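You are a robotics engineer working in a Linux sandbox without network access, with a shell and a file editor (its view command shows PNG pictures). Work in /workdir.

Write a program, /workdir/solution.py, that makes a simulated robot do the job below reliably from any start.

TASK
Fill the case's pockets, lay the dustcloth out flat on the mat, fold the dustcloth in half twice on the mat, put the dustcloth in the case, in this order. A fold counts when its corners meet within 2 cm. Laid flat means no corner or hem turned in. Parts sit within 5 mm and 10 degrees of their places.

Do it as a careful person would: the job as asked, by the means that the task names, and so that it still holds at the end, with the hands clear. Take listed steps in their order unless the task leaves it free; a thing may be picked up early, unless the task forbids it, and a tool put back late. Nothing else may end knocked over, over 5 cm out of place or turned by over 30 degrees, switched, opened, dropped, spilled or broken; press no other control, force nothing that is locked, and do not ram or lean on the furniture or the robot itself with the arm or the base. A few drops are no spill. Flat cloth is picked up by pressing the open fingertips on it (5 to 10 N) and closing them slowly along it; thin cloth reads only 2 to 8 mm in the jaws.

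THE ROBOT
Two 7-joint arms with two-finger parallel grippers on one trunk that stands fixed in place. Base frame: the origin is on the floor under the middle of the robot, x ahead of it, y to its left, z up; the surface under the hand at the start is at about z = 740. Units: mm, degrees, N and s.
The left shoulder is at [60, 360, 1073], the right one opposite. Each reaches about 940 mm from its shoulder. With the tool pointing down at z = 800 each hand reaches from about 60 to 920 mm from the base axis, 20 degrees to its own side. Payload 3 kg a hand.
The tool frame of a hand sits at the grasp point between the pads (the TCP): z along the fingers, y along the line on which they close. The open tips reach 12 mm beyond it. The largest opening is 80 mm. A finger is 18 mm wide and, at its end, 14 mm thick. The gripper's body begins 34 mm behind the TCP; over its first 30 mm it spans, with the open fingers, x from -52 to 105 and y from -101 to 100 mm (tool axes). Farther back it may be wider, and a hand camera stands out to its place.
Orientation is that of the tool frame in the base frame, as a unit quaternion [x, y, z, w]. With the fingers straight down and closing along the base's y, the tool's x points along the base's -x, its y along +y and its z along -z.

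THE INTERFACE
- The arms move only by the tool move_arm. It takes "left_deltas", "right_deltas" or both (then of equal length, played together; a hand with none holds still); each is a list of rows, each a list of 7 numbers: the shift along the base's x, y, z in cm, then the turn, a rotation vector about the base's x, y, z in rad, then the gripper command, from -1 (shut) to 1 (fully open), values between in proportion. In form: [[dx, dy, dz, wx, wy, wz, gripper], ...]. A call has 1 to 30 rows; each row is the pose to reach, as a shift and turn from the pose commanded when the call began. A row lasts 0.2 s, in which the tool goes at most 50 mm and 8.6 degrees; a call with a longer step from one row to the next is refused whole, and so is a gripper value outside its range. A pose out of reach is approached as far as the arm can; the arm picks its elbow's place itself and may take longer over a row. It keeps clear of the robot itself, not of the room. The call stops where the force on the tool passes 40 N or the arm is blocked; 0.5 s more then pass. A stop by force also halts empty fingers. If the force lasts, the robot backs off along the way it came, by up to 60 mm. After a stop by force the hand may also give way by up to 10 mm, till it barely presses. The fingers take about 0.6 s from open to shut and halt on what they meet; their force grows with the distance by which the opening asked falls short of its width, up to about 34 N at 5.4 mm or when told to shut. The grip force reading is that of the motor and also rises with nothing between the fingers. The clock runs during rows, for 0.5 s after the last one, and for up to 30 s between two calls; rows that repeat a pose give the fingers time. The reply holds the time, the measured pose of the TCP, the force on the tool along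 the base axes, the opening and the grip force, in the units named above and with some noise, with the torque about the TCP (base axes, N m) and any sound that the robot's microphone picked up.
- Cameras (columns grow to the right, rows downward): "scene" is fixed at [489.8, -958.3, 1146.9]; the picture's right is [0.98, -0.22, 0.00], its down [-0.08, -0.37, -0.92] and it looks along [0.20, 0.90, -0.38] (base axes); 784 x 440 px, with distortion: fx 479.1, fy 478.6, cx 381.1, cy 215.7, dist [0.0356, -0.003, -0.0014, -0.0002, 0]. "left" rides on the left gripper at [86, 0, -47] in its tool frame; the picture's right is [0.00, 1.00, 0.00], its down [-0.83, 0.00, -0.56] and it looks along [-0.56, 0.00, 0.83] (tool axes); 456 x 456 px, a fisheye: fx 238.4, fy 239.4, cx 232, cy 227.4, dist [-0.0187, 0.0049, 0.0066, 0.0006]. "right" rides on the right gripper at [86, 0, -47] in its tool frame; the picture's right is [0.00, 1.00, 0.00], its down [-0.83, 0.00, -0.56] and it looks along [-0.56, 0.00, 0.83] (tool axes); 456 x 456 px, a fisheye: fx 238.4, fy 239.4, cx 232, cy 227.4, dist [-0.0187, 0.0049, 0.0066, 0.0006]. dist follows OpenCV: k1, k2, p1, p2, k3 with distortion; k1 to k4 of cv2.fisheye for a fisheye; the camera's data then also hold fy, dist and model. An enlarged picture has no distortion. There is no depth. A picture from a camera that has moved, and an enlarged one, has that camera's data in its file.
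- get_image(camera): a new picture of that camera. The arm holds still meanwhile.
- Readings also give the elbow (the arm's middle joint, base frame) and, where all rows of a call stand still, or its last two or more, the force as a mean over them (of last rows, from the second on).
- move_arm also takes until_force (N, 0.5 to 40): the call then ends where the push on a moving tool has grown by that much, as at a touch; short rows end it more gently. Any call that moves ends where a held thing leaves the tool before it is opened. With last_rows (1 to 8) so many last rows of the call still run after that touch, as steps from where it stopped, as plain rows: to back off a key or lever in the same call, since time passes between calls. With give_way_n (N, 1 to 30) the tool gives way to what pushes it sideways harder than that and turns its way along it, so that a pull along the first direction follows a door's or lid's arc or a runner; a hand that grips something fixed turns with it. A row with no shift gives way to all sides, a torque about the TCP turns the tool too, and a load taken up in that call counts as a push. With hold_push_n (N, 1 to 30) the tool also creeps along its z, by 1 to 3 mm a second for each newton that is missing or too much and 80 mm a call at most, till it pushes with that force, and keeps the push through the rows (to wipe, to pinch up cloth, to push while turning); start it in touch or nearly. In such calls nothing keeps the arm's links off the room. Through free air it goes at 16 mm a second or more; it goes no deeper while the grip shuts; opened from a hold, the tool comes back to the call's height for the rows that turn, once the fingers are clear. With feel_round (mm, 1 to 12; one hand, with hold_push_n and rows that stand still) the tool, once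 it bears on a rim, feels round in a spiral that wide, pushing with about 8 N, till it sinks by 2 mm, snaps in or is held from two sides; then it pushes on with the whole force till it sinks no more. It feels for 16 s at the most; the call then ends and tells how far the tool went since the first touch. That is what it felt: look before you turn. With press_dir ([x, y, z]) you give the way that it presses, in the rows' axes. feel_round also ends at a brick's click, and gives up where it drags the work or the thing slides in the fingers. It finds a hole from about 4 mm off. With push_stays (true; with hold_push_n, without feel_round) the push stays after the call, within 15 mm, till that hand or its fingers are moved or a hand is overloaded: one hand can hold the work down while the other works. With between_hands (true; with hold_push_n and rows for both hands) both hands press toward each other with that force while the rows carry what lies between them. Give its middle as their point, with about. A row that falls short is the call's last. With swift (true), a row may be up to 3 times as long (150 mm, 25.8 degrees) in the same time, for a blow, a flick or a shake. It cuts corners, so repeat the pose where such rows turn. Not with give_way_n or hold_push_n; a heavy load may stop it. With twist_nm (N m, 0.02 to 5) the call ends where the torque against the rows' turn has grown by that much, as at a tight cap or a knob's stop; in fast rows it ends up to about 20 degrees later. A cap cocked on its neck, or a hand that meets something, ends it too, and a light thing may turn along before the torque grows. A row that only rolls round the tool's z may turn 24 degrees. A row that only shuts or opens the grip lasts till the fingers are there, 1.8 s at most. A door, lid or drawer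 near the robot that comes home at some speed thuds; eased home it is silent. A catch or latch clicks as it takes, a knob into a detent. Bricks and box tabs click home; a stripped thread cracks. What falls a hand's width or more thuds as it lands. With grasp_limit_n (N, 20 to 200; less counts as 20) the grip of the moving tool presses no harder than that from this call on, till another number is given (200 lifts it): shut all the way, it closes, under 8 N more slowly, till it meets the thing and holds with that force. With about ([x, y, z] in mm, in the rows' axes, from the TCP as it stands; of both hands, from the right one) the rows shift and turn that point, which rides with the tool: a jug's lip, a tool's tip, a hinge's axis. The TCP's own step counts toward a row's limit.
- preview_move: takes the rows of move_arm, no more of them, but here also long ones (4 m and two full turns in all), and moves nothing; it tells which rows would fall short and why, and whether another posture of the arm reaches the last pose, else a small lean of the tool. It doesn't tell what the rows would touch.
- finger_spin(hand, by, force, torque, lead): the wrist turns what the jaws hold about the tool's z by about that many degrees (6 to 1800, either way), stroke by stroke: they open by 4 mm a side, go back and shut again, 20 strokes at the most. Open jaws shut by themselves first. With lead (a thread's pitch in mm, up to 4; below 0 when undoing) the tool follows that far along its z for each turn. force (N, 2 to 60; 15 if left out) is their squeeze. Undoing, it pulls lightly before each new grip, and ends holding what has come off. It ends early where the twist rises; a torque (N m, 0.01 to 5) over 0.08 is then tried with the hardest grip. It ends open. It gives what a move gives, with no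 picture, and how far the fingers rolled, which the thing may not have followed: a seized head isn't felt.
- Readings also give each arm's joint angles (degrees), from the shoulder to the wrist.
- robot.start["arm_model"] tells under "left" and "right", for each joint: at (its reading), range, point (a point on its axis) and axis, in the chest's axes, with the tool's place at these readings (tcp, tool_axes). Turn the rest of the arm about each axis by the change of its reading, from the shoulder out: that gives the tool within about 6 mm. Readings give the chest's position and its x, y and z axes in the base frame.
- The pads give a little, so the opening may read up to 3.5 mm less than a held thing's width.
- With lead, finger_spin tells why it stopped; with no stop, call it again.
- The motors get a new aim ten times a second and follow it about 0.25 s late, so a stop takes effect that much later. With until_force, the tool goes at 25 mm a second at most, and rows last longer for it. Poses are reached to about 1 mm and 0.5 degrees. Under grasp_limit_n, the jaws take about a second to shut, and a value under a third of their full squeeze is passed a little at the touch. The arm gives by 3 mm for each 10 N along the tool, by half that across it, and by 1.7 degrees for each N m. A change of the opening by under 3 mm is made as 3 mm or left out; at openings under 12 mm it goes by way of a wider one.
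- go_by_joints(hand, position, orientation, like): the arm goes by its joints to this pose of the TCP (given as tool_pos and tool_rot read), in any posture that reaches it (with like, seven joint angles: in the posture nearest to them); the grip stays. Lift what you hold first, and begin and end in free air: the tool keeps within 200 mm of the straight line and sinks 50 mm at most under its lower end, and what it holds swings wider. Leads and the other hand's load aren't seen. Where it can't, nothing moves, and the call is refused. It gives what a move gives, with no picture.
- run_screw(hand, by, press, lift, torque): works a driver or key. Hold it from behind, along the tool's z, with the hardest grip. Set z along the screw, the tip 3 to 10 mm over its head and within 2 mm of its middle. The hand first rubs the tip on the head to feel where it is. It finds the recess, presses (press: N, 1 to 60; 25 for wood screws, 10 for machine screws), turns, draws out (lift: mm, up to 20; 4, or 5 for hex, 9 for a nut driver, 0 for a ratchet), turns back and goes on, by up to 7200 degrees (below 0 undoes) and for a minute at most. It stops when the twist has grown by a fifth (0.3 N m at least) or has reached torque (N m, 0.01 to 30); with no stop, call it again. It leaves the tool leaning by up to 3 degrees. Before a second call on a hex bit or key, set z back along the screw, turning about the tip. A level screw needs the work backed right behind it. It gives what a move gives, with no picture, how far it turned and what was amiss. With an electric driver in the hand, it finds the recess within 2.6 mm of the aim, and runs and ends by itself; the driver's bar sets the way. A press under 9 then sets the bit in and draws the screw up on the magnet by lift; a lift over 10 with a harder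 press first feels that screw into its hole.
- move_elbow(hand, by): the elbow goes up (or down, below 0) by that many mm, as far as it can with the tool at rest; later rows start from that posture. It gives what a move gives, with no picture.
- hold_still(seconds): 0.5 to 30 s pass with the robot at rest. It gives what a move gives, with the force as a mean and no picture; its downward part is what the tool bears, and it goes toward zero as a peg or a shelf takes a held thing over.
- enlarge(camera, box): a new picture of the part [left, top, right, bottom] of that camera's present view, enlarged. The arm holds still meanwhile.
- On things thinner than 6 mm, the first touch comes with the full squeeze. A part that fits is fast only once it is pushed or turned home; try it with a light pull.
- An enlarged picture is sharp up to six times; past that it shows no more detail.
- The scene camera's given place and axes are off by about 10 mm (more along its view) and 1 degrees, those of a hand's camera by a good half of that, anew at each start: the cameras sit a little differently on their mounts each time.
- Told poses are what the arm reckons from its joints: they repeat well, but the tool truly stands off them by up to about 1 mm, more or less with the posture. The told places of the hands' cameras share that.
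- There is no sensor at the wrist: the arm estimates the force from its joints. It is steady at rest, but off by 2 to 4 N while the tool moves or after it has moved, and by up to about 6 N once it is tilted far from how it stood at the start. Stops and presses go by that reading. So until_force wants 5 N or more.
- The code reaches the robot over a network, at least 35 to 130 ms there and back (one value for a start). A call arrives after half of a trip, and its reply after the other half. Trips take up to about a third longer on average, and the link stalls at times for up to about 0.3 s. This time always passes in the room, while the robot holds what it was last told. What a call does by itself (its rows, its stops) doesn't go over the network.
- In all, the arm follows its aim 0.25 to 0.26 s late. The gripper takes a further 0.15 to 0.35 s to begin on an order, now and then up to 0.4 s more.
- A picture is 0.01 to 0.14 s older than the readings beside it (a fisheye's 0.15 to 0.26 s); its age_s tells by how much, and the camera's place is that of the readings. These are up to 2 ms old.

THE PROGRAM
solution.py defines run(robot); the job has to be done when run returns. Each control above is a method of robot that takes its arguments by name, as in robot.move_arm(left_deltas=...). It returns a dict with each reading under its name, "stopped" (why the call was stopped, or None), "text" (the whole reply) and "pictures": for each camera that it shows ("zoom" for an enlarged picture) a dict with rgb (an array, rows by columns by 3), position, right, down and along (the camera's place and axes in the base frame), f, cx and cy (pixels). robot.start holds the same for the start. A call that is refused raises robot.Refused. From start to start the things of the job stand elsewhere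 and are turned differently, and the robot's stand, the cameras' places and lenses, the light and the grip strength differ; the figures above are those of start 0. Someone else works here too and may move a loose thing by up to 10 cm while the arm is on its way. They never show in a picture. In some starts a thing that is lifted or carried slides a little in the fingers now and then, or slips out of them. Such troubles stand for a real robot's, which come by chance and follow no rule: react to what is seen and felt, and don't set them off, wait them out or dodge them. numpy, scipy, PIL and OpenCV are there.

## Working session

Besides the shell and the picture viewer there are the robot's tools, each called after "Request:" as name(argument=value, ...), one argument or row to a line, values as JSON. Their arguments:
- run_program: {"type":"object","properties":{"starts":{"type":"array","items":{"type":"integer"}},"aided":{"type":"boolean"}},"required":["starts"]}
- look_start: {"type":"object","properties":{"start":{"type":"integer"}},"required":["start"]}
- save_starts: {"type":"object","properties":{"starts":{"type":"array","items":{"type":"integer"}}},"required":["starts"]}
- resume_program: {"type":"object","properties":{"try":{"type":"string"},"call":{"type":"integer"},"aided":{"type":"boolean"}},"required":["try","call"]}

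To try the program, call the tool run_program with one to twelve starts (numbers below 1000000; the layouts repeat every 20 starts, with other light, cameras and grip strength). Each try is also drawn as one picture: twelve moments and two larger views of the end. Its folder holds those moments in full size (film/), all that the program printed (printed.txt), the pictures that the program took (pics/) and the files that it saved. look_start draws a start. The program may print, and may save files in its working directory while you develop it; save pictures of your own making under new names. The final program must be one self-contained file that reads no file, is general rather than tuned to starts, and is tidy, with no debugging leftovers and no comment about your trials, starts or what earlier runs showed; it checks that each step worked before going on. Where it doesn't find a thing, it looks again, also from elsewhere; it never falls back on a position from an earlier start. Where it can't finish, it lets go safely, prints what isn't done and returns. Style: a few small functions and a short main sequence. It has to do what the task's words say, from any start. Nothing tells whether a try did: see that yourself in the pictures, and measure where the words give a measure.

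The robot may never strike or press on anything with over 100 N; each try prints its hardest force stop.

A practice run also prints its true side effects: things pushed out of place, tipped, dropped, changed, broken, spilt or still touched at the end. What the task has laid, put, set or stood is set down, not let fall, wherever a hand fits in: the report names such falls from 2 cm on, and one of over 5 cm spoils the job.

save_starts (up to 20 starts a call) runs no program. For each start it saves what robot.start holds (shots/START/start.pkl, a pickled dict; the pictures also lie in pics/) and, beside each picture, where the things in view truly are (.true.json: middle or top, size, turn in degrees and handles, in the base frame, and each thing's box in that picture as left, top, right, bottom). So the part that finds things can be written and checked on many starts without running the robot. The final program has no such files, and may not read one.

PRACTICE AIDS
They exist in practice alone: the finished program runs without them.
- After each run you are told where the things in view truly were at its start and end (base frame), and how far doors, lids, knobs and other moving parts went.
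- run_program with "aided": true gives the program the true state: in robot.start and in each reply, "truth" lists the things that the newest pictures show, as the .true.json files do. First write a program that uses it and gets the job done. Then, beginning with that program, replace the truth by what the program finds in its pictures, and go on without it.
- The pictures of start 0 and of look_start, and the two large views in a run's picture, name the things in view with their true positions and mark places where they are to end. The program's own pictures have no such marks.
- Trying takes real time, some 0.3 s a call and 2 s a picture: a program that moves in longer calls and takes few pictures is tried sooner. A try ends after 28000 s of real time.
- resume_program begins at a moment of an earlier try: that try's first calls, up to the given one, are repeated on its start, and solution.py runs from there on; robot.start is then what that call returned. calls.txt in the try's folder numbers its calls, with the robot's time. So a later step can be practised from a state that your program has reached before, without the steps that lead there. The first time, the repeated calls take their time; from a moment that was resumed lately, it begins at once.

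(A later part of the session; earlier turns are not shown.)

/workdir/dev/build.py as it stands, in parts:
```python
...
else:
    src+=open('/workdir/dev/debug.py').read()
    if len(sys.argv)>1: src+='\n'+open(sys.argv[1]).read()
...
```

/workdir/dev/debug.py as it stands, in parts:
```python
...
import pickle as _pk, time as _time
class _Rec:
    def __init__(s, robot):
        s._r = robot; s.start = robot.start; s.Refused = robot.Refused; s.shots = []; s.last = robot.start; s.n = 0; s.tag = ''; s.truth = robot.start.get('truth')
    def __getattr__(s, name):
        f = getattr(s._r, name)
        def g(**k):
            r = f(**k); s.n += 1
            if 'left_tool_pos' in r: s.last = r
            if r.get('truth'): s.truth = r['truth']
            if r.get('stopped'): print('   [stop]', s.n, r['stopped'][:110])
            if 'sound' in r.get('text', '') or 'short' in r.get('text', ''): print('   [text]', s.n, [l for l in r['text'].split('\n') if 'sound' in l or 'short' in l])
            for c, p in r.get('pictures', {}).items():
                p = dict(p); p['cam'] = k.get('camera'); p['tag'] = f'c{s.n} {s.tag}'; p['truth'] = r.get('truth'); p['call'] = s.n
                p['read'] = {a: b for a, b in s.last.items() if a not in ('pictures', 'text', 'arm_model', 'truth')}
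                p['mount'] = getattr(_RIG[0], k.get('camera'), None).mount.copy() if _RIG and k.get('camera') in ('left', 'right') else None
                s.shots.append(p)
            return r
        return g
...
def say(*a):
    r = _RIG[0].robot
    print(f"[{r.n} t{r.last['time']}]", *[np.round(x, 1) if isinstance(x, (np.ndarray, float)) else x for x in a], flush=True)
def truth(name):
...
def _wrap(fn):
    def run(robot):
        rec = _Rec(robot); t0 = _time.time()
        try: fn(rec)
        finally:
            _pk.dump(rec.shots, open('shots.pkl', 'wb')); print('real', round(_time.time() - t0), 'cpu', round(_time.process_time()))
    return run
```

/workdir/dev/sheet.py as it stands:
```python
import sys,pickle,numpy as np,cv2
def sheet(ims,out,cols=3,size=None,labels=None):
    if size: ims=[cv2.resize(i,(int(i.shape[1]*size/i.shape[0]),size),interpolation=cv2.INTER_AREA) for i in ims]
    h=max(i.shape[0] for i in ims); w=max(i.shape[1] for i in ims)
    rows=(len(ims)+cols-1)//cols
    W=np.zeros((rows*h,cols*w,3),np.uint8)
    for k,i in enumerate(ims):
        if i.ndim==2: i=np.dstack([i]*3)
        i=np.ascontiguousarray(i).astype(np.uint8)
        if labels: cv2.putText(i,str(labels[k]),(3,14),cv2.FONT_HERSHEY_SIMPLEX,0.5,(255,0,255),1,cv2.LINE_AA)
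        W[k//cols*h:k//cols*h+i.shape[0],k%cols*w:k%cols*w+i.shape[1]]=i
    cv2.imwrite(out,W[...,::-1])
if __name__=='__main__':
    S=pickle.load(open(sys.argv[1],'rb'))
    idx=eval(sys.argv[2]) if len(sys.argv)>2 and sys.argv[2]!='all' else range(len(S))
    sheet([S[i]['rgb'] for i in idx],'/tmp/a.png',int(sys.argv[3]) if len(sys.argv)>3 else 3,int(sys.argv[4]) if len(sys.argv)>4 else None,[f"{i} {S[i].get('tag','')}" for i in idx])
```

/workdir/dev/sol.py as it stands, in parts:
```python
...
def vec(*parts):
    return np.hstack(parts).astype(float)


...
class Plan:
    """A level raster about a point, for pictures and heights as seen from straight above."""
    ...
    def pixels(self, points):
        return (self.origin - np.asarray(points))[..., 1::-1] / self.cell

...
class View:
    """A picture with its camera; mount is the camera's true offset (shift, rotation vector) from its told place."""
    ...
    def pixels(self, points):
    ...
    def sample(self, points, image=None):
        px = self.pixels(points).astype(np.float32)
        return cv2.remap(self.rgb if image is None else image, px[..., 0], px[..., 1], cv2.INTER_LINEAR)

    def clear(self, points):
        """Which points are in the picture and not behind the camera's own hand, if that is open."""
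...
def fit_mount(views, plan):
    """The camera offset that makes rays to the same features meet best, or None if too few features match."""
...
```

Request:
run_program(
  starts=[1,2,4,5,6,11,13,19],
  aided=true,
)

```text
start 1: the program ran to its end; ended at 26 s after 27 calls; force stops 0; side effects: none; picture: runs/006_start1/film.png
truly, at the start (base frame, mm): grease pot middle [800.0, -145.0, 763.0], turned 154.0 degrees; thread lock bottle middle [725.0, -9.0, 782.0], turned 126.0 degrees; tape roll middle [704.0, 90.0, 754.0], turned -142.0 degrees; wax stick middle [707.0, -184.0, 773.0], turned 174.0 degrees; bit box middle [843.0, -47.0, 756.0], turned 106.0 degrees; short screwdriver middle [674.0, -93.0, 756.0], turned -121.0 degrees; dustcloth middle [698.0, 334.0, 760.0], its own corners [[600.0, 328.0, 741.0], [695.0, 259.0, 741.0], [737.0, 260.0, 741.0], [759.0, 448.0, 741.0]], 27% lying open; mat top [745.0, -50.0, 742.0], turned -90.0 degrees; case top [676.0, -410.0, 744.0], turned -90.0 degrees
truly, at the end (base frame, mm): grease pot middle [800.0, -145.0, 763.0], turned 154.0 degrees; thread lock bottle middle [725.0, -9.0, 782.0], turned 126.0 degrees; tape roll middle [704.0, 90.0, 754.0], turned -142.0 degrees; wax stick middle [707.0, -184.0, 773.0], turned 174.0 degrees; bit box middle [843.0, -47.0, 756.0], turned 106.0 degrees; short screwdriver middle [674.0, -93.0, 756.0], turned -121.0 degrees; dustcloth middle [698.0, 334.0, 760.0], its own corners [[600.0, 328.0, 741.0], [695.0, 259.0, 741.0], [737.0, 260.0, 741.0], [759.0, 448.0, 741.0]], 27% lying open; mat top [745.0, -50.0, 742.0], turned -90.0 degrees; case top [676.0, -410.0, 744.0], turned -90.0 degrees; leaflet middle [1093.0, -50.0, 873.0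], turned -86.0 degrees
[8 t6.4] [ 773.6 -409.4  960.5 -179.9    9.9    0.1   80. ] [-2.1 43.4 -2.5 68.5  1.  77.9 -4.4] [764.5 199.9 975.5 180.   10.2   0.2  80. ] [ 9.3 44.8  4.7 64.  -0.9 81.1 13.1]
   [text] 9 ['left hand out of reach, approached as far as the arm can: row 5 (row 5: the arm is stretched; short by 8.0 mm and 7.0 degrees)']
[12 t9.3] [ 776.9 -371.9  951.1 -148.4   19.1    0.1   80. ] [  1.8  51.8  -0.2  55.   -9.3  90.  -28.5] [768.  169.2 968.  154.3  17.3   0.1  80. ] [ 14.7  66.    4.4  26.7  -6.7 104.5  -9.3]
[16 t14.0] [ 749.7 -437.7  959.1  -89.9   -5.1   -0.1   80. ] [-19.2  32.9  14.3  89.3  -3.2  59.3 -95.4] [745.4 235.8 973.2  90.2  -4.9   0.1  80. ] [ -2.2  31.6  13.9  89.6  -2.8  58.8 -78.5]
[20 t18.5] [ 760.3 -411.4  960.4   -5.     0.    -0.1   80. ] [ -25.3   36.1   26.8   87.1  -17.8   61.  -169.2] [762.1 201.7 975.5   5.   -0.2  -0.2  80. ] [  -6.9   38.7   26.4   80.3  -17.5   65.1 -153.2]
[24 t21.7] [ 656.2 -409.5  892.3    0.1   35.2    0.3   80. ] [  -9.5   21.8   -2.8  134.8  -36.4  -13.8 -153.8] [646.4 200.2 907.4  -0.   35.2   0.1  80. ] [ 19.3  19.9 -11.1 125.4 -79.3   2.1 -91.3]
[27 t26.3] [690.2 -50.9 998.2  -0.1  20.1  -0.3  80. ] [  19.9   23.1    8.3  103.5  -21.    37.4 -137.9]
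real 19 cpu 1

start 2: the program ran to its end; ended at 28 s after 27 calls; force stops 0; side effects: none; picture: runs/006_start2/film.png
truly, at the start (base frame, mm): grease pot middle [569.0, -9.0, 763.0], turned -73.0 degrees; thread lock bottle middle [814.0, -138.0, 782.0], turned 134.0 degrees; tape roll middle [686.0, 84.0, 754.0], turned 114.0 degrees; wax stick middle [644.0, -12.0, 773.0], turned -165.0 degrees; bit box middle [802.0, 19.0, 756.0], turned 44.0 degrees; short screwdriver middle [641.0, -147.0, 756.0], turned -140.0 degrees; dustcloth middle [740.0, 330.0, 760.0], its own corners [[664.0, 384.0, 742.0], [701.0, 263.0, 742.0], [727.0, 242.0, 749.0], [851.0, 407.0, 741.0]], 25% lying open; mat top [745.0, -50.0, 742.0], turned -90.0 degrees; case top [676.0, -410.0, 744.0], turned -90.0 degrees; blue kit case middle [750.0, -410.0, 763.0], turned -90.0 degrees
truly, at the end (base frame, mm): grease pot middle [569.0, -9.0, 763.0], turned -73.0 degrees; thread lock bottle middle [814.0, -138.0, 782.0], turned 134.0 degrees; tape roll middle [686.0, 84.0, 754.0], turned 114.0 degrees; wax stick middle [644.0, -12.0, 773.0], turned -165.0 degrees; bit box middle [802.0, 19.0, 756.0], turned 44.0 degrees; short screwdriver middle [641.0, -147.0, 756.0], turned -140.0 degrees; dustcloth middle [740.0, 330.0, 760.0], its own corners [[664.0, 384.0, 742.0], [701.0, 263.0, 742.0], [727.0, 242.0, 749.0], [851.0, 407.0, 741.0]], 25% lying open; mat top [745.0, -50.0, 742.0], turned -90.0 degrees; case top [676.0, -410.0, 744.0], turned -90.0 degrees; leaflet middle [1099.0, -36.0, 873.0], turned -91.0 degrees
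[8 t7.2] [ 773.8 -409.4  960.  -179.8   10.2   -0.1   80. ] [-2.3 43.8 -2.3 67.8  0.9 78.6 -4.5] [763.6 200.2 974.8 180.   10.   -0.2  80. ] [ 7.4 44.7  7.7 64.5 -3.3 80.9 14.2]
   [text] 9 ['left hand out of reach, approached as far as the arm can: row 5 (row 5: the arm is stretched; short by 8.0 mm and 7.0 degrees)']
[12 t10.8] [ 776.9 -372.3  950.7 -148.3   19.2   -0.1   80. ] [  1.7  51.9   0.   54.9  -9.4  90.1 -28.6] [768.  168.8 968.1 154.4  17.2   0.1  80. ] [ 13.6  66.9   9.1  25.2 -10.8 105.2  -8.4]
[16 t15.5] [ 749.8 -437.5  959.4  -90.    -5.     0.    80. ] [-19.3  32.9  14.5  89.4  -3.3  59.2 -95.3] [745.3 235.6 972.4  90.2  -4.9  -0.1  80. ] [ -5.3  32.   17.8  89.8  -5.3  58.6 -77.2]
[20 t19.9] [ 760.1 -411.1  960.6   -4.9   -0.3   -0.    80. ] [ -25.5   36.3   27.1   86.8  -17.8   61.5 -169.4] [762.6 202.3 975.4   4.9  -0.   -0.1  80. ] [  -9.3   39.6   29.8   80.3  -20.3   65.5 -152. ]
[24 t23.1] [ 656.  -410.2  892.1    0.    35.2    0.2   80. ] [  -9.3   21.9   -3.1  134.8  -36.7  -13.9 -153.6] [646.3 199.5 908.    0.3  34.9   0.3  80. ] [  7.9  19.5   1.2 125.2 -82.3   5.9 -90.4]
[27 t27.7] [689.8 -50.  998.8   0.   20.    0.   80. ] [  20.8   23.     7.2  103.5  -19.9   37.2 -138.8]
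real 18 cpu 0

start 4: the program ran to its end; ended at 26 s after 27 calls; force stops 0; side effects: none; picture: runs/006_start4/film.png
truly, at the start (base frame, mm): grease pot middle [625.0, 47.0, 763.0], turned 94.0 degrees; thread lock bottle middle [718.0, 119.0, 782.0], turned 86.0 degrees; tape roll middle [808.0, -160.0, 754.0], turned -58.0 degrees; wax stick middle [802.0, 55.0, 773.0], turned -166.0 degrees; bit box middle [664.0, -173.0, 756.0], turned 96.0 degrees; short screwdriver middle [761.0, -34.0, 756.0], turned -142.0 degrees; dustcloth middle [804.0, 258.0, 764.0], its own corners [[733.0, 298.0, 741.0], [778.0, 188.0, 740.0], [819.0, 167.0, 741.0], [877.0, 369.0, 743.0]], 24% lying open; mat top [745.0, -50.0, 742.0], turned -90.0 degrees; case top [676.0, -410.0, 744.0], turned -90.0 degrees
truly, at the end (base frame, mm): grease pot middle [625.0, 47.0, 763.0], turned 94.0 degrees; thread lock bottle middle [718.0, 119.0, 782.0], turned 86.0 degrees; tape roll middle [808.0, -160.0, 754.0], turned -58.0 degrees; wax stick middle [802.0, 55.0, 773.0], turned -166.0 degrees; bit box middle [664.0, -173.0, 756.0], turned 96.0 degrees; short screwdriver middle [761.0, -34.0, 756.0], turned -142.0 degrees; dustcloth middle [804.0, 258.0, 764.0], its own corners [[733.0, 298.0, 741.0], [778.0, 188.0, 740.0], [819.0, 167.0, 741.0], [877.0, 369.0, 743.0]], 24% lying open; mat top [745.0, -50.0, 742.0], turned -90.0 degrees; case top [676.0, -410.0, 744.0], turned -90.0 degrees; leaflet middle [1067.0, -87.0, 873.0], turned -91.0 degrees
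[8 t6.6] [ 774.3 -409.2  960.2 -180.    10.1    0.1   80. ] [-2.9 43.7 -1.4 68.   0.2 78.3 -3.9] [764.4 199.7 975.2 180.   10.   -0.1  80. ] [ 9.1 44.8  5.2 64.1 -1.5 81.  13.4]
   [text] 9 ['left hand out of reach, approached as far as the arm can: row 5 (row 5: the arm is stretched; short by 8.0 mm and 7.0 degrees)']
[12 t9.5] [ 776.9 -371.5  950.6 -148.2   19.2    0.    80. ] [  1.3  51.8   0.9  55.  -10.2  90.1 -28.3] [768.1 169.1 967.9 154.6  17.2   0.1  80. ] [ 14.3  66.4   6.3  25.9  -8.2 104.8  -8.6]
[16 t14.2] [ 749.9 -437.7  958.6  -89.9   -5.2   -0.3   80. ] [-20.1  33.3  15.5  89.   -3.9  59.7 -95. ] [744.8 235.7 973.2  89.9  -4.9   0.1  80. ] [ -5.3  32.   17.8  89.6  -5.2  59.  -77.6]
[20 t18.5] [ 760.5 -411.2  960.9   -5.2   -0.     0.5   80. ] [ -26.4   36.5   28.1   87.   -18.1   61.2 -169.1] [762.4 201.7 975.1   5.   -0.    0.   80. ] [  -9.2   39.5   29.6   80.2  -20.2   65.5 -151.7]
[24 t21.6] [ 655.2 -410.2  892.8    0.2   35.    -0.3   80. ] [  -6.8   21.7   -6.1  134.5  -39.6  -13.8 -150.3] [646.2 200.2 908.    0.4  35.   -0.4  80. ] [  8.6  19.6   0.  125.1 -82.8   4.8 -89.9]
[27 t26.2] [690.4 -50.4 998.1   0.1  20.1  -0.1  80. ] [  17.1   23.4   11.3  103.4  -22.5   37.6 -137.3]
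real 18 cpu 0

start 5: the program ran to its end; ended at 26 s after 27 calls; force stops 0; side effects: none; picture: runs/006_start5/film.png
truly, at the start (base frame, mm): grease pot middle [825.0, -181.0, 763.0], turned 37.0 degrees; thread lock bottle middle [814.0, -59.0, 782.0], turned 137.0 degrees; tape roll middle [739.0, -116.0, 754.0], turned -124.0 degrees; wax stick middle [650.0, 56.0, 773.0], turned -39.0 degrees; bit box middle [764.0, 38.0, 756.0], turned 165.0 degrees; short screwdriver middle [652.0, -92.0, 756.0], turned -166.0 degrees; dustcloth middle [678.0, 293.0, 761.0], its own corners [[592.0, 311.0, 741.0], [665.0, 205.0, 741.0], [695.0, 200.0, 741.0], [727.0, 407.0, 763.0]], 22% lying open; mat top [745.0, -50.0, 742.0], turned -90.0 degrees; case top [676.0, -410.0, 744.0], turned -90.0 degrees
truly, at the end (base frame, mm): grease pot middle [825.0, -181.0, 763.0], turned 37.0 degrees; thread lock bottle middle [814.0, -59.0, 782.0], turned 137.0 degrees; tape roll middle [739.0, -116.0, 754.0], turned -124.0 degrees; wax stick middle [650.0, 56.0, 773.0], turned -39.0 degrees; bit box middle [764.0, 38.0, 756.0], turned 165.0 degrees; short screwdriver middle [652.0, -92.0, 756.0], turned -166.0 degrees; dustcloth middle [678.0, 293.0, 761.0], its own corners [[592.0, 311.0, 741.0], [665.0, 205.0, 741.0], [695.0, 200.0, 741.0], [727.0, 407.0, 763.0]], 22% lying open; mat top [745.0, -50.0, 742.0], turned -90.0 degrees; case top [676.0, -410.0, 744.0], turned -90.0 degrees; leaflet middle [1086.0, -18.0, 873.0], turned -91.0 degrees
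[8 t6.7] [ 774.5 -408.5  961.1 -180.     9.8    0.1   80. ] [-2.7 43.5 -1.5 68.2  0.3 78.1 -4. ] [764.6 200.2 975.1 179.9  10.1  -0.2  80. ] [12.  44.8  0.4 63.9  1.7 81.2 11.8]
   [text] 9 ['left hand out of reach, approached as far as the arm can: row 5 (row 5: the arm is stretched; short by 9.0 mm and 7.0 degrees)']
[12 t10.2] [ 776.9 -372.9  950.6 -148.3   19.1   -0.2   80. ] [  1.2  51.8   0.8  55.   -9.8  90.  -28.5] [768.1 168.9 967.8 154.9  17.2  -0.1  80. ] [ 15.3  66.9   2.5  25.   -5.1 105.2  -9.1]
[16 t14.3] [ 749.  -437.4  959.4  -89.9   -4.9    0.2   80. ] [-20.   32.7  15.3  89.8  -3.9  58.8 -95.1] [744.8 236.1 973.8  89.9  -5.1  -0.2  80. ] [ -1.3  31.2  12.7  90.1  -1.8  58.4 -79.5]
[20 t18.6] [ 761.  -410.3  960.5   -5.    -0.2   -0.2   80. ] [ -25.8   36.6   27.6   86.6  -18.5   61.5 -168.7] [762.3 201.7 974.7   5.    0.2   0.2  80. ] [  -5.8   38.3   24.9   80.7  -17.1   64.6 -153.4]
[24 t21.8] [ 655.1 -410.2  892.4    0.2   35.3    0.2   80. ] [  -8.5   21.9   -4.2  134.8  -37.6  -14.3 -152.7] [647.  199.9 907.9  -0.4  34.7   0.3  80. ] [ 18.9  19.8 -10.7 125.7 -77.    2.1 -94. ]
[27 t26.3] [690.5 -50.7 998.2   0.   19.9   0.   80. ] [  17.2   23.4   11.2  103.2  -22.    37.7 -137.6]
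real 19 cpu 0

start 6: the program ran to its end; ended at 26 s after 27 calls; force stops 0; side effects: none; picture: runs/006_start6/film.png
truly, at the start (base frame, mm): grease pot middle [594.0, -171.0, 763.0], turned 162.0 degrees; thread lock bottle middle [871.0, -150.0, 782.0], turned -91.0 degrees; tape roll middle [693.0, 76.0, 754.0], turned 87.0 degrees; wax stick middle [816.0, -7.0, 773.0], turned 95.0 degrees; bit box middle [779.0, -149.0, 756.0], turned -94.0 degrees; short screwdriver middle [686.0, -51.0, 756.0], turned -143.0 degrees; dustcloth middle [698.0, 323.0, 762.0], its own corners [[623.0, 350.0, 741.0], [699.0, 256.0, 742.0], [743.0, 237.0, 741.0], [730.0, 416.0, 741.0]], 20% lying open; mat top [745.0, -50.0, 742.0], turned -90.0 degrees; case top [676.0, -410.0, 744.0], turned -90.0 degrees; blue kit case middle [750.0, -410.0, 763.0], turned -90.0 degrees
truly, at the end (base frame, mm): grease pot middle [594.0, -171.0, 763.0], turned 162.0 degrees; thread lock bottle middle [871.0, -150.0, 782.0], turned -91.0 degrees; tape roll middle [693.0, 76.0, 754.0], turned 87.0 degrees; wax stick middle [816.0, -7.0, 773.0], turned 95.0 degrees; bit box middle [779.0, -149.0, 756.0], turned -94.0 degrees; short screwdriver middle [686.0, -51.0, 756.0], turned -143.0 degrees; dustcloth middle [698.0, 323.0, 762.0], its own corners [[623.0, 350.0, 741.0], [699.0, 256.0, 742.0], [743.0, 237.0, 741.0], [730.0, 416.0, 741.0]], 20% lying open; mat top [745.0, -50.0, 742.0], turned -90.0 degrees; case top [676.0, -410.0, 744.0], turned -90.0 degrees; leaflet middle [1084.0, -106.0, 873.0], turned -82.0 degrees
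[8 t6.3] [ 774.1 -409.   960.5 -179.8   10.    -0.    80. ] [-3.2 43.6 -0.8 68.1 -0.1 78.3 -4.1] [764.5 200.  975.8 179.8   9.8   0.1  80. ] [ 8.1 44.5  6.5 64.6 -2.3 80.5 13.6]
   [text] 9 ['left hand out of reach, approached as far as the arm can: row 5 (row 5: the arm is stretched; short by 9.0 mm and 7.0 degrees)']
[12 t9.8] [ 776.7 -373.   950.6 -148.3   18.9   -0.1   80. ] [  0.9  51.5   1.4  55.5 -10.3  89.6 -28.2] [767.5 169.3 968.  154.8  17.3  -0.   80. ] [ 14.4  66.    5.7  26.7  -7.8 104.6  -8.5]
[16 t13.7] [ 750.1 -436.6  958.8  -89.9   -4.4    0.2   80. ] [-20.2  32.9  15.8  89.7  -4.7  58.7 -94.4] [745.  235.6 972.8  89.9  -4.9  -0.1  80. ] [ -5.8  32.   18.4  89.8  -5.6  58.7 -77.3]
[20 t18.0] [ 760.  -410.8  961.1   -4.9   -0.2    0.2   80. ] [ -26.5   36.6   28.4   86.8  -18.6   61.7 -169. ] [763.1 201.6 975.7   5.   -0.2   0.1  80. ] [  -9.3   39.9   30.1   79.7  -20.6   66.1 -151.5]
[24 t21.1] [ 655.6 -410.3  892.4    0.2   35.    -0.2   80. ] [  -7.7   21.9   -5.4  134.1  -40.9  -13.7 -149.3] [645.6 200.5 908.    0.3  35.2  -0.2  80. ] [  7.9  19.5   0.8 125.  -84.2   5.3 -88.7]
[27 t25.7] [689.8 -51.  998.3  -0.3  19.7  -0.1  80. ] [  15.6   23.5   12.9  103.1  -23.    38.3 -136.8]
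real 19 cpu 0

start 11: the program ran to its end; ended at 25 s after 27 calls; force stops 0; side effects: none; picture: runs/006_start11/film.png
truly, at the start (base frame, mm): grease pot middle [776.0, 33.0, 763.0], turned 27.0 degrees; thread lock bottle middle [861.0, 14.0, 782.0], turned -142.0 degrees; tape roll middle [741.0, 109.0, 754.0], turned -172.0 degrees; wax stick middle [812.0, 191.0, 773.0], turned 12.0 degrees; bit box middle [784.0, -101.0, 756.0], turned 19.0 degrees; short screwdriver middle [687.0, 9.0, 756.0], turned -172.0 degrees; dustcloth middle [796.0, 403.0, 764.0], its own corners [[728.0, 447.0, 741.0], [775.0, 338.0, 742.0], [814.0, 303.0, 741.0], [883.0, 503.0, 743.0]], 24% lying open; mat top [745.0, 50.0, 742.0], turned -90.0 degrees; case top [676.0, -310.0, 744.0], turned -90.0 degrees; blue kit case middle [750.0, -310.0, 763.0], turned -90.0 degrees
truly, at the end (base frame, mm): grease pot middle [776.0, 33.0, 763.0], turned 27.0 degrees; thread lock bottle middle [861.0, 14.0, 782.0], turned -142.0 degrees; tape roll middle [741.0, 109.0, 754.0], turned -172.0 degrees; wax stick middle [812.0, 191.0, 773.0], turned 12.0 degrees; bit box middle [784.0, -101.0, 756.0], turned 19.0 degrees; short screwdriver middle [687.0, 9.0, 756.0], turned -172.0 degrees; dustcloth middle [796.0, 403.0, 764.0], its own corners [[728.0, 447.0, 741.0], [775.0, 338.0, 742.0], [814.0, 303.0, 741.0], [883.0, 503.0, 743.0]], 24% lying open; mat top [745.0, 50.0, 742.0], turned -90.0 degrees; case top [676.0, -310.0, 744.0], turned -90.0 degrees; leaflet middle [1063.0, -38.0, 873.0], turned -84.0 degrees
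[8 t5.1] [ 773.4 -310.1  959.5 -179.8    9.9    0.1   80. ] [ 4.1 43.3 -0.4 68.8  0.8 77.7  3.4] [764.6 299.6 974.9 180.1  10.1  -0.2  80. ] [ 3.5 40.9  1.8 70.6 -0.5 78.5  5.3]
[12 t9.2] [ 780.7 -227.2  939.9 -110.3   30.2   -0.3   80. ] [ 17.   60.5   0.3  43.  -23.7  95.6 -50.7] [776.5 214.6 956.2 110.1  29.8   0.3  80. ] [ 17.   59.9   2.6  41.8 -25.1  97.8 -50.2]
[16 t12.3] [ 749.6 -336.8  959.   -89.7   -4.8    0.4   80. ] [-11.3  31.5  14.6  91.9  -3.4  56.9 -87.1] [745.4 335.8 973.3  90.1  -4.6  -0.4  80. ] [-12.6  30.   16.3  92.5  -4.1  58.1 -86.3]
[20 t16.8] [ 760.6 -310.7  961.    -5.    -0.1   -0.    80. ] [ -17.3   36.3   27.1   86.9  -17.8   61.3 -161. ] [761.5 301.3 974.5   4.8  -0.1   0.2  80. ] [ -17.4   36.1   28.6   85.5  -18.5   63.3 -160.2]
[24 t20.5] [ 655.6 -310.1  892.3   -0.3   34.9    0.2   80. ] [  28.6   25.6  -34.7  128.7  -66.   -14.8 -108.9] [647.1 299.8 908.3   0.2  34.9   0.   80. ] [ 17.5  20.3 -22.2 126.2 -87.3  -8.1 -91.1]
[27 t25.1] [690.2  49.7 998.5   0.1  19.9  -0.4  80. ] [  20.2   33.6   18.2   87.6  -29.7   47.1 -127.8]
real 18 cpu 1

start 13: the program ran to its end; ended at 27 s after 27 calls; force stops 0; side effects: none; picture: runs/006_start13/film.png
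truly, at the start (base frame, mm): grease pot middle [825.0, -168.0, 763.0], turned 49.0 degrees; thread lock bottle middle [839.0, -81.0, 782.0], turned 87.0 degrees; tape roll middle [693.0, 4.0, 754.0], turned -9.0 degrees; wax stick middle [766.0, 7.0, 773.0], turned -156.0 degrees; bit box middle [781.0, 79.0, 756.0], turned -27.0 degrees; short screwdriver middle [731.0, -144.0, 756.0], turned -144.0 degrees; dustcloth middle [715.0, 290.0, 762.0], its own corners [[643.0, 333.0, 741.0], [689.0, 220.0, 742.0], [734.0, 194.0, 741.0], [816.0, 373.0, 742.0]], 23% lying open; mat top [745.0, -50.0, 742.0], turned -90.0 degrees; case top [676.0, -410.0, 744.0], turned -90.0 degrees; blue kit case middle [750.0, -410.0, 763.0], turned -90.0 degrees
truly, at the end (base frame, mm): grease pot middle [825.0, -168.0, 763.0], turned 49.0 degrees; thread lock bottle middle [839.0, -81.0, 782.0], turned 87.0 degrees; tape roll middle [693.0, 4.0, 754.0], turned -9.0 degrees; wax stick middle [766.0, 7.0, 773.0], turned -156.0 degrees; bit box middle [781.0, 79.0, 756.0], turned -27.0 degrees; short screwdriver middle [731.0, -144.0, 756.0], turned -144.0 degrees; dustcloth middle [715.0, 290.0, 762.0], its own corners [[643.0, 333.0, 741.0], [689.0, 220.0, 742.0], [734.0, 194.0, 741.0], [816.0, 373.0, 742.0]], 23% lying open; mat top [745.0, -50.0, 742.0], turned -90.0 degrees; case top [676.0, -410.0, 744.0], turned -90.0 degrees; leaflet middle [1073.0, -9.0, 873.0], turned -90.0 degrees
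[8 t6.2] [ 773.9 -410.1  959.4 -180.     9.8   -0.3   80. ] [-3.3 43.4 -0.9 68.7  0.2 77.7 -4. ] [764.  200.1 974.6 180.   10.   -0.3  80. ] [10.6 44.6  2.7 64.4  0.1 80.8 12.6]
   [text] 9 ['left hand out of reach, approached as far as the arm can: row 5 (row 5: the arm is stretched; short by 8.0 mm and 7.0 degrees)']
[12 t10.1] [ 776.9 -372.7  951.  -148.7   18.9    0.1   80. ] [  1.   51.5   1.3  55.5 -10.3  89.6 -27.9] [767.8 168.8 967.7 154.5  17.2   0.2  80. ] [ 14.8  67.8   4.5  23.4  -6.6 105.9  -9.1]
[16 t14.3] [ 749.9 -436.9  959.1  -89.8   -4.9    0.1   80. ] [-20.4  33.   15.9  89.5  -4.3  59.  -95. ] [745.1 235.6 972.4  90.1  -5.   -0.2  80. ] [ -2.5  31.5  14.3  90.   -3.   58.3 -78.6]
[20 t18.9] [ 760.4 -410.6  960.3   -4.9    0.2    0.    80. ] [ -26.5   36.4   28.3   87.3  -18.8   60.9 -168.8] [761.8 201.6 975.4   4.9   0.1   0.2  80. ] [  -7.    38.6   26.5   80.6  -18.1   64.9 -152.9]
[24 t22.1] [ 655.6 -410.3  892.9   -0.1   34.9    0.3   80. ] [  -8.9   21.8   -3.8  134.4  -39.1  -13.4 -151.1] [647.3 199.7 908.3   0.   34.9  -0.1  80. ] [ 16.6  19.8  -8.3 125.4 -79.    2.6 -92.1]
[27 t26.9] [690.  -50.5 998.4  -0.1  20.1  -0.2  80. ] [  16.7   23.4   11.8  103.3  -22.8   37.9 -136.9]
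real 19 cpu 0

start 19: the program ran to its end; ended at 30 s after 27 calls; force stops 0; side effects: none; picture: runs/006_start19/film.png
truly, at the start (base frame, mm): grease pot middle [697.0, -166.0, 763.0], turned 133.0 degrees; thread lock bottle middle [789.0, -208.0, 782.0], turned -163.0 degrees; tape roll middle [721.0, -29.0, 754.0], turned -164.0 degrees; wax stick middle [872.0, -144.0, 773.0], turned 144.0 degrees; bit box middle [636.0, 165.0, 756.0], turned 24.0 degrees; short screwdriver middle [635.0, -70.0, 756.0], turned -166.0 degrees; dustcloth middle [755.0, 326.0, 760.0], its own corners [[674.0, 355.0, 741.0], [741.0, 252.0, 742.0], [778.0, 234.0, 741.0], [826.0, 441.0, 742.0]], 24% lying open; mat top [745.0, -50.0, 742.0], turned -90.0 degrees; case top [676.0, -410.0, 744.0], turned -90.0 degrees
truly, at the end (base frame, mm): grease pot middle [697.0, -166.0, 763.0], turned 133.0 degrees; thread lock bottle middle [789.0, -208.0, 782.0], turned -163.0 degrees; tape roll middle [721.0, -29.0, 754.0], turned -164.0 degrees; wax stick middle [872.0, -144.0, 773.0], turned 144.0 degrees; bit box middle [636.0, 165.0, 756.0], turned 24.0 degrees; short screwdriver middle [635.0, -70.0, 756.0], turned -166.0 degrees; dustcloth middle [755.0, 326.0, 760.0], its own corners [[674.0, 355.0, 741.0], [741.0, 252.0, 742.0], [778.0, 234.0, 741.0], [826.0, 441.0, 742.0]], 24% lying open; mat top [745.0, -50.0, 742.0], turned -90.0 degrees; case top [676.0, -410.0, 744.0], turned -90.0 degrees; leaflet middle [1064.0, -103.0, 873.0], turned -85.0 degrees
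[8 t7.7] [ 774.4 -409.3  960.2 -179.9    9.9   -0.2   80. ] [-3.4 43.6 -0.7 68.2  0.  78.1 -4. ] [764.1 200.3 975.6 179.9   9.9  -0.2  80. ] [ 8.9 44.5  5.4 64.6 -1.8 80.7 13.4]
   [text] 9 ['left hand out of reach, approached as far as the arm can: row 5 (row 5: the arm is stretched; short by 8.0 mm and 6.0 degrees)']
[12 t11.8] [ 776.8 -372.9  949.3 -148.3   19.    -0.    80. ] [  0.8  51.6   1.5  55.6 -10.5  89.5 -28.2] [767.6 169.1 967.9 154.2  17.3   0.1  80. ] [ 15.4  65.    2.   28.4  -4.6 103.7  -9.8]
[16 t16.6] [ 750.7 -437.9  959.5  -89.6   -5.     0.3   80. ] [-20.7  33.1  16.1  89.4  -4.4  58.9 -95.1] [745.3 235.1 972.4  90.   -4.9   0.1  80. ] [ -1.   31.5  12.5  89.6  -1.8  58.7 -79.4]
[20 t21.2] [ 759.9 -410.1  960.4   -5.2    0.    -0.2   80. ] [ -26.5   36.4   28.4   87.2  -19.    61.2 -168.4] [761.9 201.5 975.2   5.   -0.    0.   80. ] [  -5.8   38.4   24.9   80.5  -16.8   64.8 -153.5]
[24 t24.7] [ 656.  -409.9  892.8   -0.2   35.2    0.2   80. ] [  -7.5   21.9   -5.4  134.3  -40.1  -14.  -149.7] [647.  200.4 908.4   0.   34.9  -0.1  80. ] [ 20.7  20.  -12.7 125.7 -77.4   1.3 -93. ]
[27 t29.6] [690.3 -51.4 998.3   0.   20.1   0.   80. ] [  16.    23.4   12.5  103.5  -23.    37.6 -137. ]
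real 21 cpu 1
```

```bash
cd /workdir; ls runs; tail -n 1 runs/*/printed.txt | grep real
```

```text
002_start0
003_start0
004_start0
005_start0
006_start1
006_start11
006_start13
006_start19
006_start2
006_start4
006_start5
006_start6
real 19 cpu 1
real 18 cpu 1
real 19 cpu 0
real 21 cpu 1
real 18 cpu 0
real 18 cpu 0
real 19 cpu 0
real 19 cpu 0
```

```bash
cd /workdir && python3 - <<'EOF'
s=open('dev/debug.py').read()
s=s.replace("print('   [stop]'","_log('   [stop]'").replace("print('   [text]'","_log('   [text]'").replace('''    print(f"[{r.n} t''','''    _log(f"[{r.n} t''').replace(", flush=True)",")").replace("print('real'","_log('real'")
s=s.replace("class _Rec:","def _log(*a):\n    with open('log.txt', 'a') as f: print(*a, file=f)\nclass _Rec:")
open('dev/debug.py','w').write(s)
EOF
cat > /tmp/t.py <<'EOF'
import sys,pickle,glob; sys.path.insert(0,'/workdir/dev')
from sol import *
from sheet import sheet
np.set_printoptions(suppress=True,linewidth=200,precision=2)
ims=[];M={}
for d in sorted(glob.glob('/workdir/runs/006_*')):
    S=pickle.load(open(d+'/shots.pkl','rb')); T={}
    for s in S:
        for t in s['truth']: T[t['name']]=t
    mat=vec(T['mat']['top'])
    for cam,c in (('right',mat+[5,-360,23]),('left',mat+[0,250,13])):
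        V=[View(s,np.zeros(6)) for s in S if s['cam']==cam and 'cal' in s['tag']]
        m=fit_mount(V,Plan(c,260,280,0.9)); M[d,cam]=m
        m2=fit_mount(V+[View(s,np.zeros(6)) for s in S if s['cam']==cam and 'cal' not in s['tag']],Plan(c,300,400,0.9))
        print(d[-7:],cam,m[:3],np.degrees(m[3:]),'|',m2[:3]-m[:3],np.degrees(m2[3:]-m[3:]))
    v=View(S[-1],M[d,'right']); P=Plan(mat,260,300,1.5)
    ims.append(v.sample(P.points)*v.clear(P.points)[...,None])
    g=np.median(v.sample(Plan(mat,150,180,3).points).reshape(-1,3),0); out=[]
    for n in ['grease pot','thread lock bottle','tape roll','wax stick','bit box','short screwdriver']:
        p=vec(T[n]['centre'])+({'tape roll':[23,0,12],'bit box':[0,0,14],'thread lock bottle':[0,0,-5],'short screwdriver':[-4,15,5]}.get(n,[0,0,0]))
        x,y=np.round(v.pixels(p)).astype(int); c=np.median(v.rgb[y-1:y+2,x-1:x+2].reshape(-1,3),0)/g
        h=cv2.cvtColor(c.astype(np.float32)[None,None],cv2.COLOR_RGB2HSV)[0,0]; out.append(f"{n[:4]} {h[0]:.0f} {h[1]:.2f} {h[2]:.2f}")
    for n,p in (('table',mat+[-200,0,0]),('bay',mat+[-100,-300,0])):
        x,y=np.round(v.pixels(p)).astype(int); c=np.median(v.rgb[y-1:y+2,x-1:x+2].reshape(-1,3),0)/g
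        h=cv2.cvtColor(c.astype(np.float32)[None,None],cv2.COLOR_RGB2HSV)[0,0]; out.append(f"{n[:4]} {h[0]:.0f} {h[1]:.2f} {h[2]:.2f}")
    print('    ',g,' | '.join(out))
pickle.dump(M,open('/tmp/M.pkl','wb'))
sheet(ims,'/tmp/a.png',4)
EOF
python3 /tmp/t.py
```

```text
_start1 right [-2.95 -4.61  0.99] [-0.21  0.73 -1.34] | [ 1.56 -2.4   3.79] [-0.41 -0.58  1.12]
_start1 left [-0.24 -3.39  6.96] [-0.18  0.38 -0.37] | [-0.45  0.32  0.61] [ 0.09  0.1  -0.08]
     [71. 71. 73.] grea 66 0.05 2.63 | thre 42 0.08 1.76 | tape 219 0.61 1.89 | wax  18 0.80 1.23 | bit  45 0.81 1.42 | shor 133 0.57 0.59 | tabl 130 0.22 1.15 | bay 213 0.31 1.51
start11 right [ 0.31 -6.64  5.03] [-0.72 -0.08  0.48] | [-0.64  0.66 -2.41] [ 0.05  0.24 -0.4 ]
start11 left [-2.95  1.01 14.12] [-0.06  0.26 -0.05] | [-0.42  3.56 -9.69] [ 0.25  0.25 -0.74]
     [108. 111. 117.] grea 41 0.07 2.35 | thre 15 0.30 1.74 | tape 219 0.43 2.00 | wax  21 0.83 1.75 | bit  47 0.70 1.56 | shor 135 0.45 1.05 | tabl 135 0.23 1.09 | bay 208 0.31 1.42
start13 right [-2.99  7.47  3.13] [-0.05 -0.15 -0.33] | [ 0.17 -2.    2.28] [-0.3  -0.17  0.53]
start13 left [-2.27  1.38 -7.55] [-0.71  0.3  -0.54] | [-1.16  0.15  0.91] [ 0.06  0.29 -0.28]
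     [ 92. 101. 113.] grea 44 0.13 2.60 | thre 7 0.49 1.78 | tape 220 0.50 1.61 | wax  19 0.52 2.60 | bit  44 0.71 2.22 | shor 135 0.50 1.24 | tabl 131 0.22 1.06 | bay 211 0.29 1.40
start19 right [-1.98  6.11 -0.18] [-0.3   0.69  0.43] | [-0.34 -0.42 -0.85] [-0.12  0.14 -0.24]
start19 left [3.55 4.74 1.09] [ 0.03  0.32 -0.08] | [0.1  0.17 1.51] [ 0.08  0.05 -0.25]
     [100.  98. 101.] grea 62 0.06 2.24 | thre 4 0.75 1.67 | tape 223 0.30 2.11 | wax  20 0.83 1.45 | bit  45 0.74 1.96 | shor 134 0.46 1.12 | tabl 130 0.21 1.18 | bay 209 0.28 1.53
_start2 right [-0.44  4.75 -1.35] [-0.01 -0.52  0.31] | [ 0.13  1.12 -2.4 ] [ 0.14  0.1  -0.54]
_start2 left [-3.78 -4.11  7.75] [ 0.1  -0.48  0.89] | [-1.32  0.57  1.51] [ 0.17  0.28 -0.1 ]
     [134. 132. 138.] grea 81 0.04 1.93 | thre 18 0.28 1.68 | tape 216 0.56 1.70 | wax  20 0.79 1.40 | bit  48 0.67 1.31 | shor 131 0.52 0.82 | tabl 127 0.21 1.05 | bay 209 0.28 1.38
_start4 right [ 3.76 -2.8  -1.16] [ 0.7   0.15 -0.02] | [ 0.38 -0.5  -0.84] [-0.15 -0.17  0.44]
_start4 left [4.08 3.82 4.45] [-0.53 -0.64  0.12] | [-0.92  0.05  4.11] [ 0.2   0.34 -0.57]
     [ 99.  96. 100.] grea 57 0.07 2.13 | thre 4 0.73 1.86 | tape 218 0.61 1.91 | wax  20 0.81 1.80 | bit  47 0.24 2.41 | shor 118 0.28 1.75 | tabl 135 0.22 1.14 | bay 211 0.29 1.50
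_start5 right [ 0.96  2.62 -3.16] [-0.27  0.11 -0.39] | [0.43 0.04 0.84] [ 0.03 -0.23  0.54]
_start5 left [ 3.58 -4.6  -4.83] [-0.49  0.14  0.31] | [-0.39  0.41  0.43] [0.11 0.06 0.06]
     [130. 128. 132.] grea 90 0.03 1.99 | thre 11 0.32 1.68 | tape 218 0.36 1.89 | wax  21 0.84 1.29 | bit  50 0.65 1.27 | shor 134 0.45 1.06 | tabl 137 0.22 1.10 | bay 210 0.29 1.45
_start6 right [ 2.92  0.79 -0.04] [-0.11 -0.21  0.88] | [ 0.48 -0.2  -1.62] [-0.09 -0.05 -0.18]
_start6 left [-8.13  0.98  4.48] [0.06 0.24 0.12] | [0.61 0.57 3.32] [ 0.29 -0.09 -0.14]
     [ 96.  99. 110.] grea 49 0.06 2.14 | thre 4 0.71 1.62 | tape 219 0.59 1.90 | wax  21 0.65 2.55 | bit  46 0.65 1.95 | shor 135 0.53 1.02 | tabl 133 0.21 1.13 | bay 211 0.31 1.34
```

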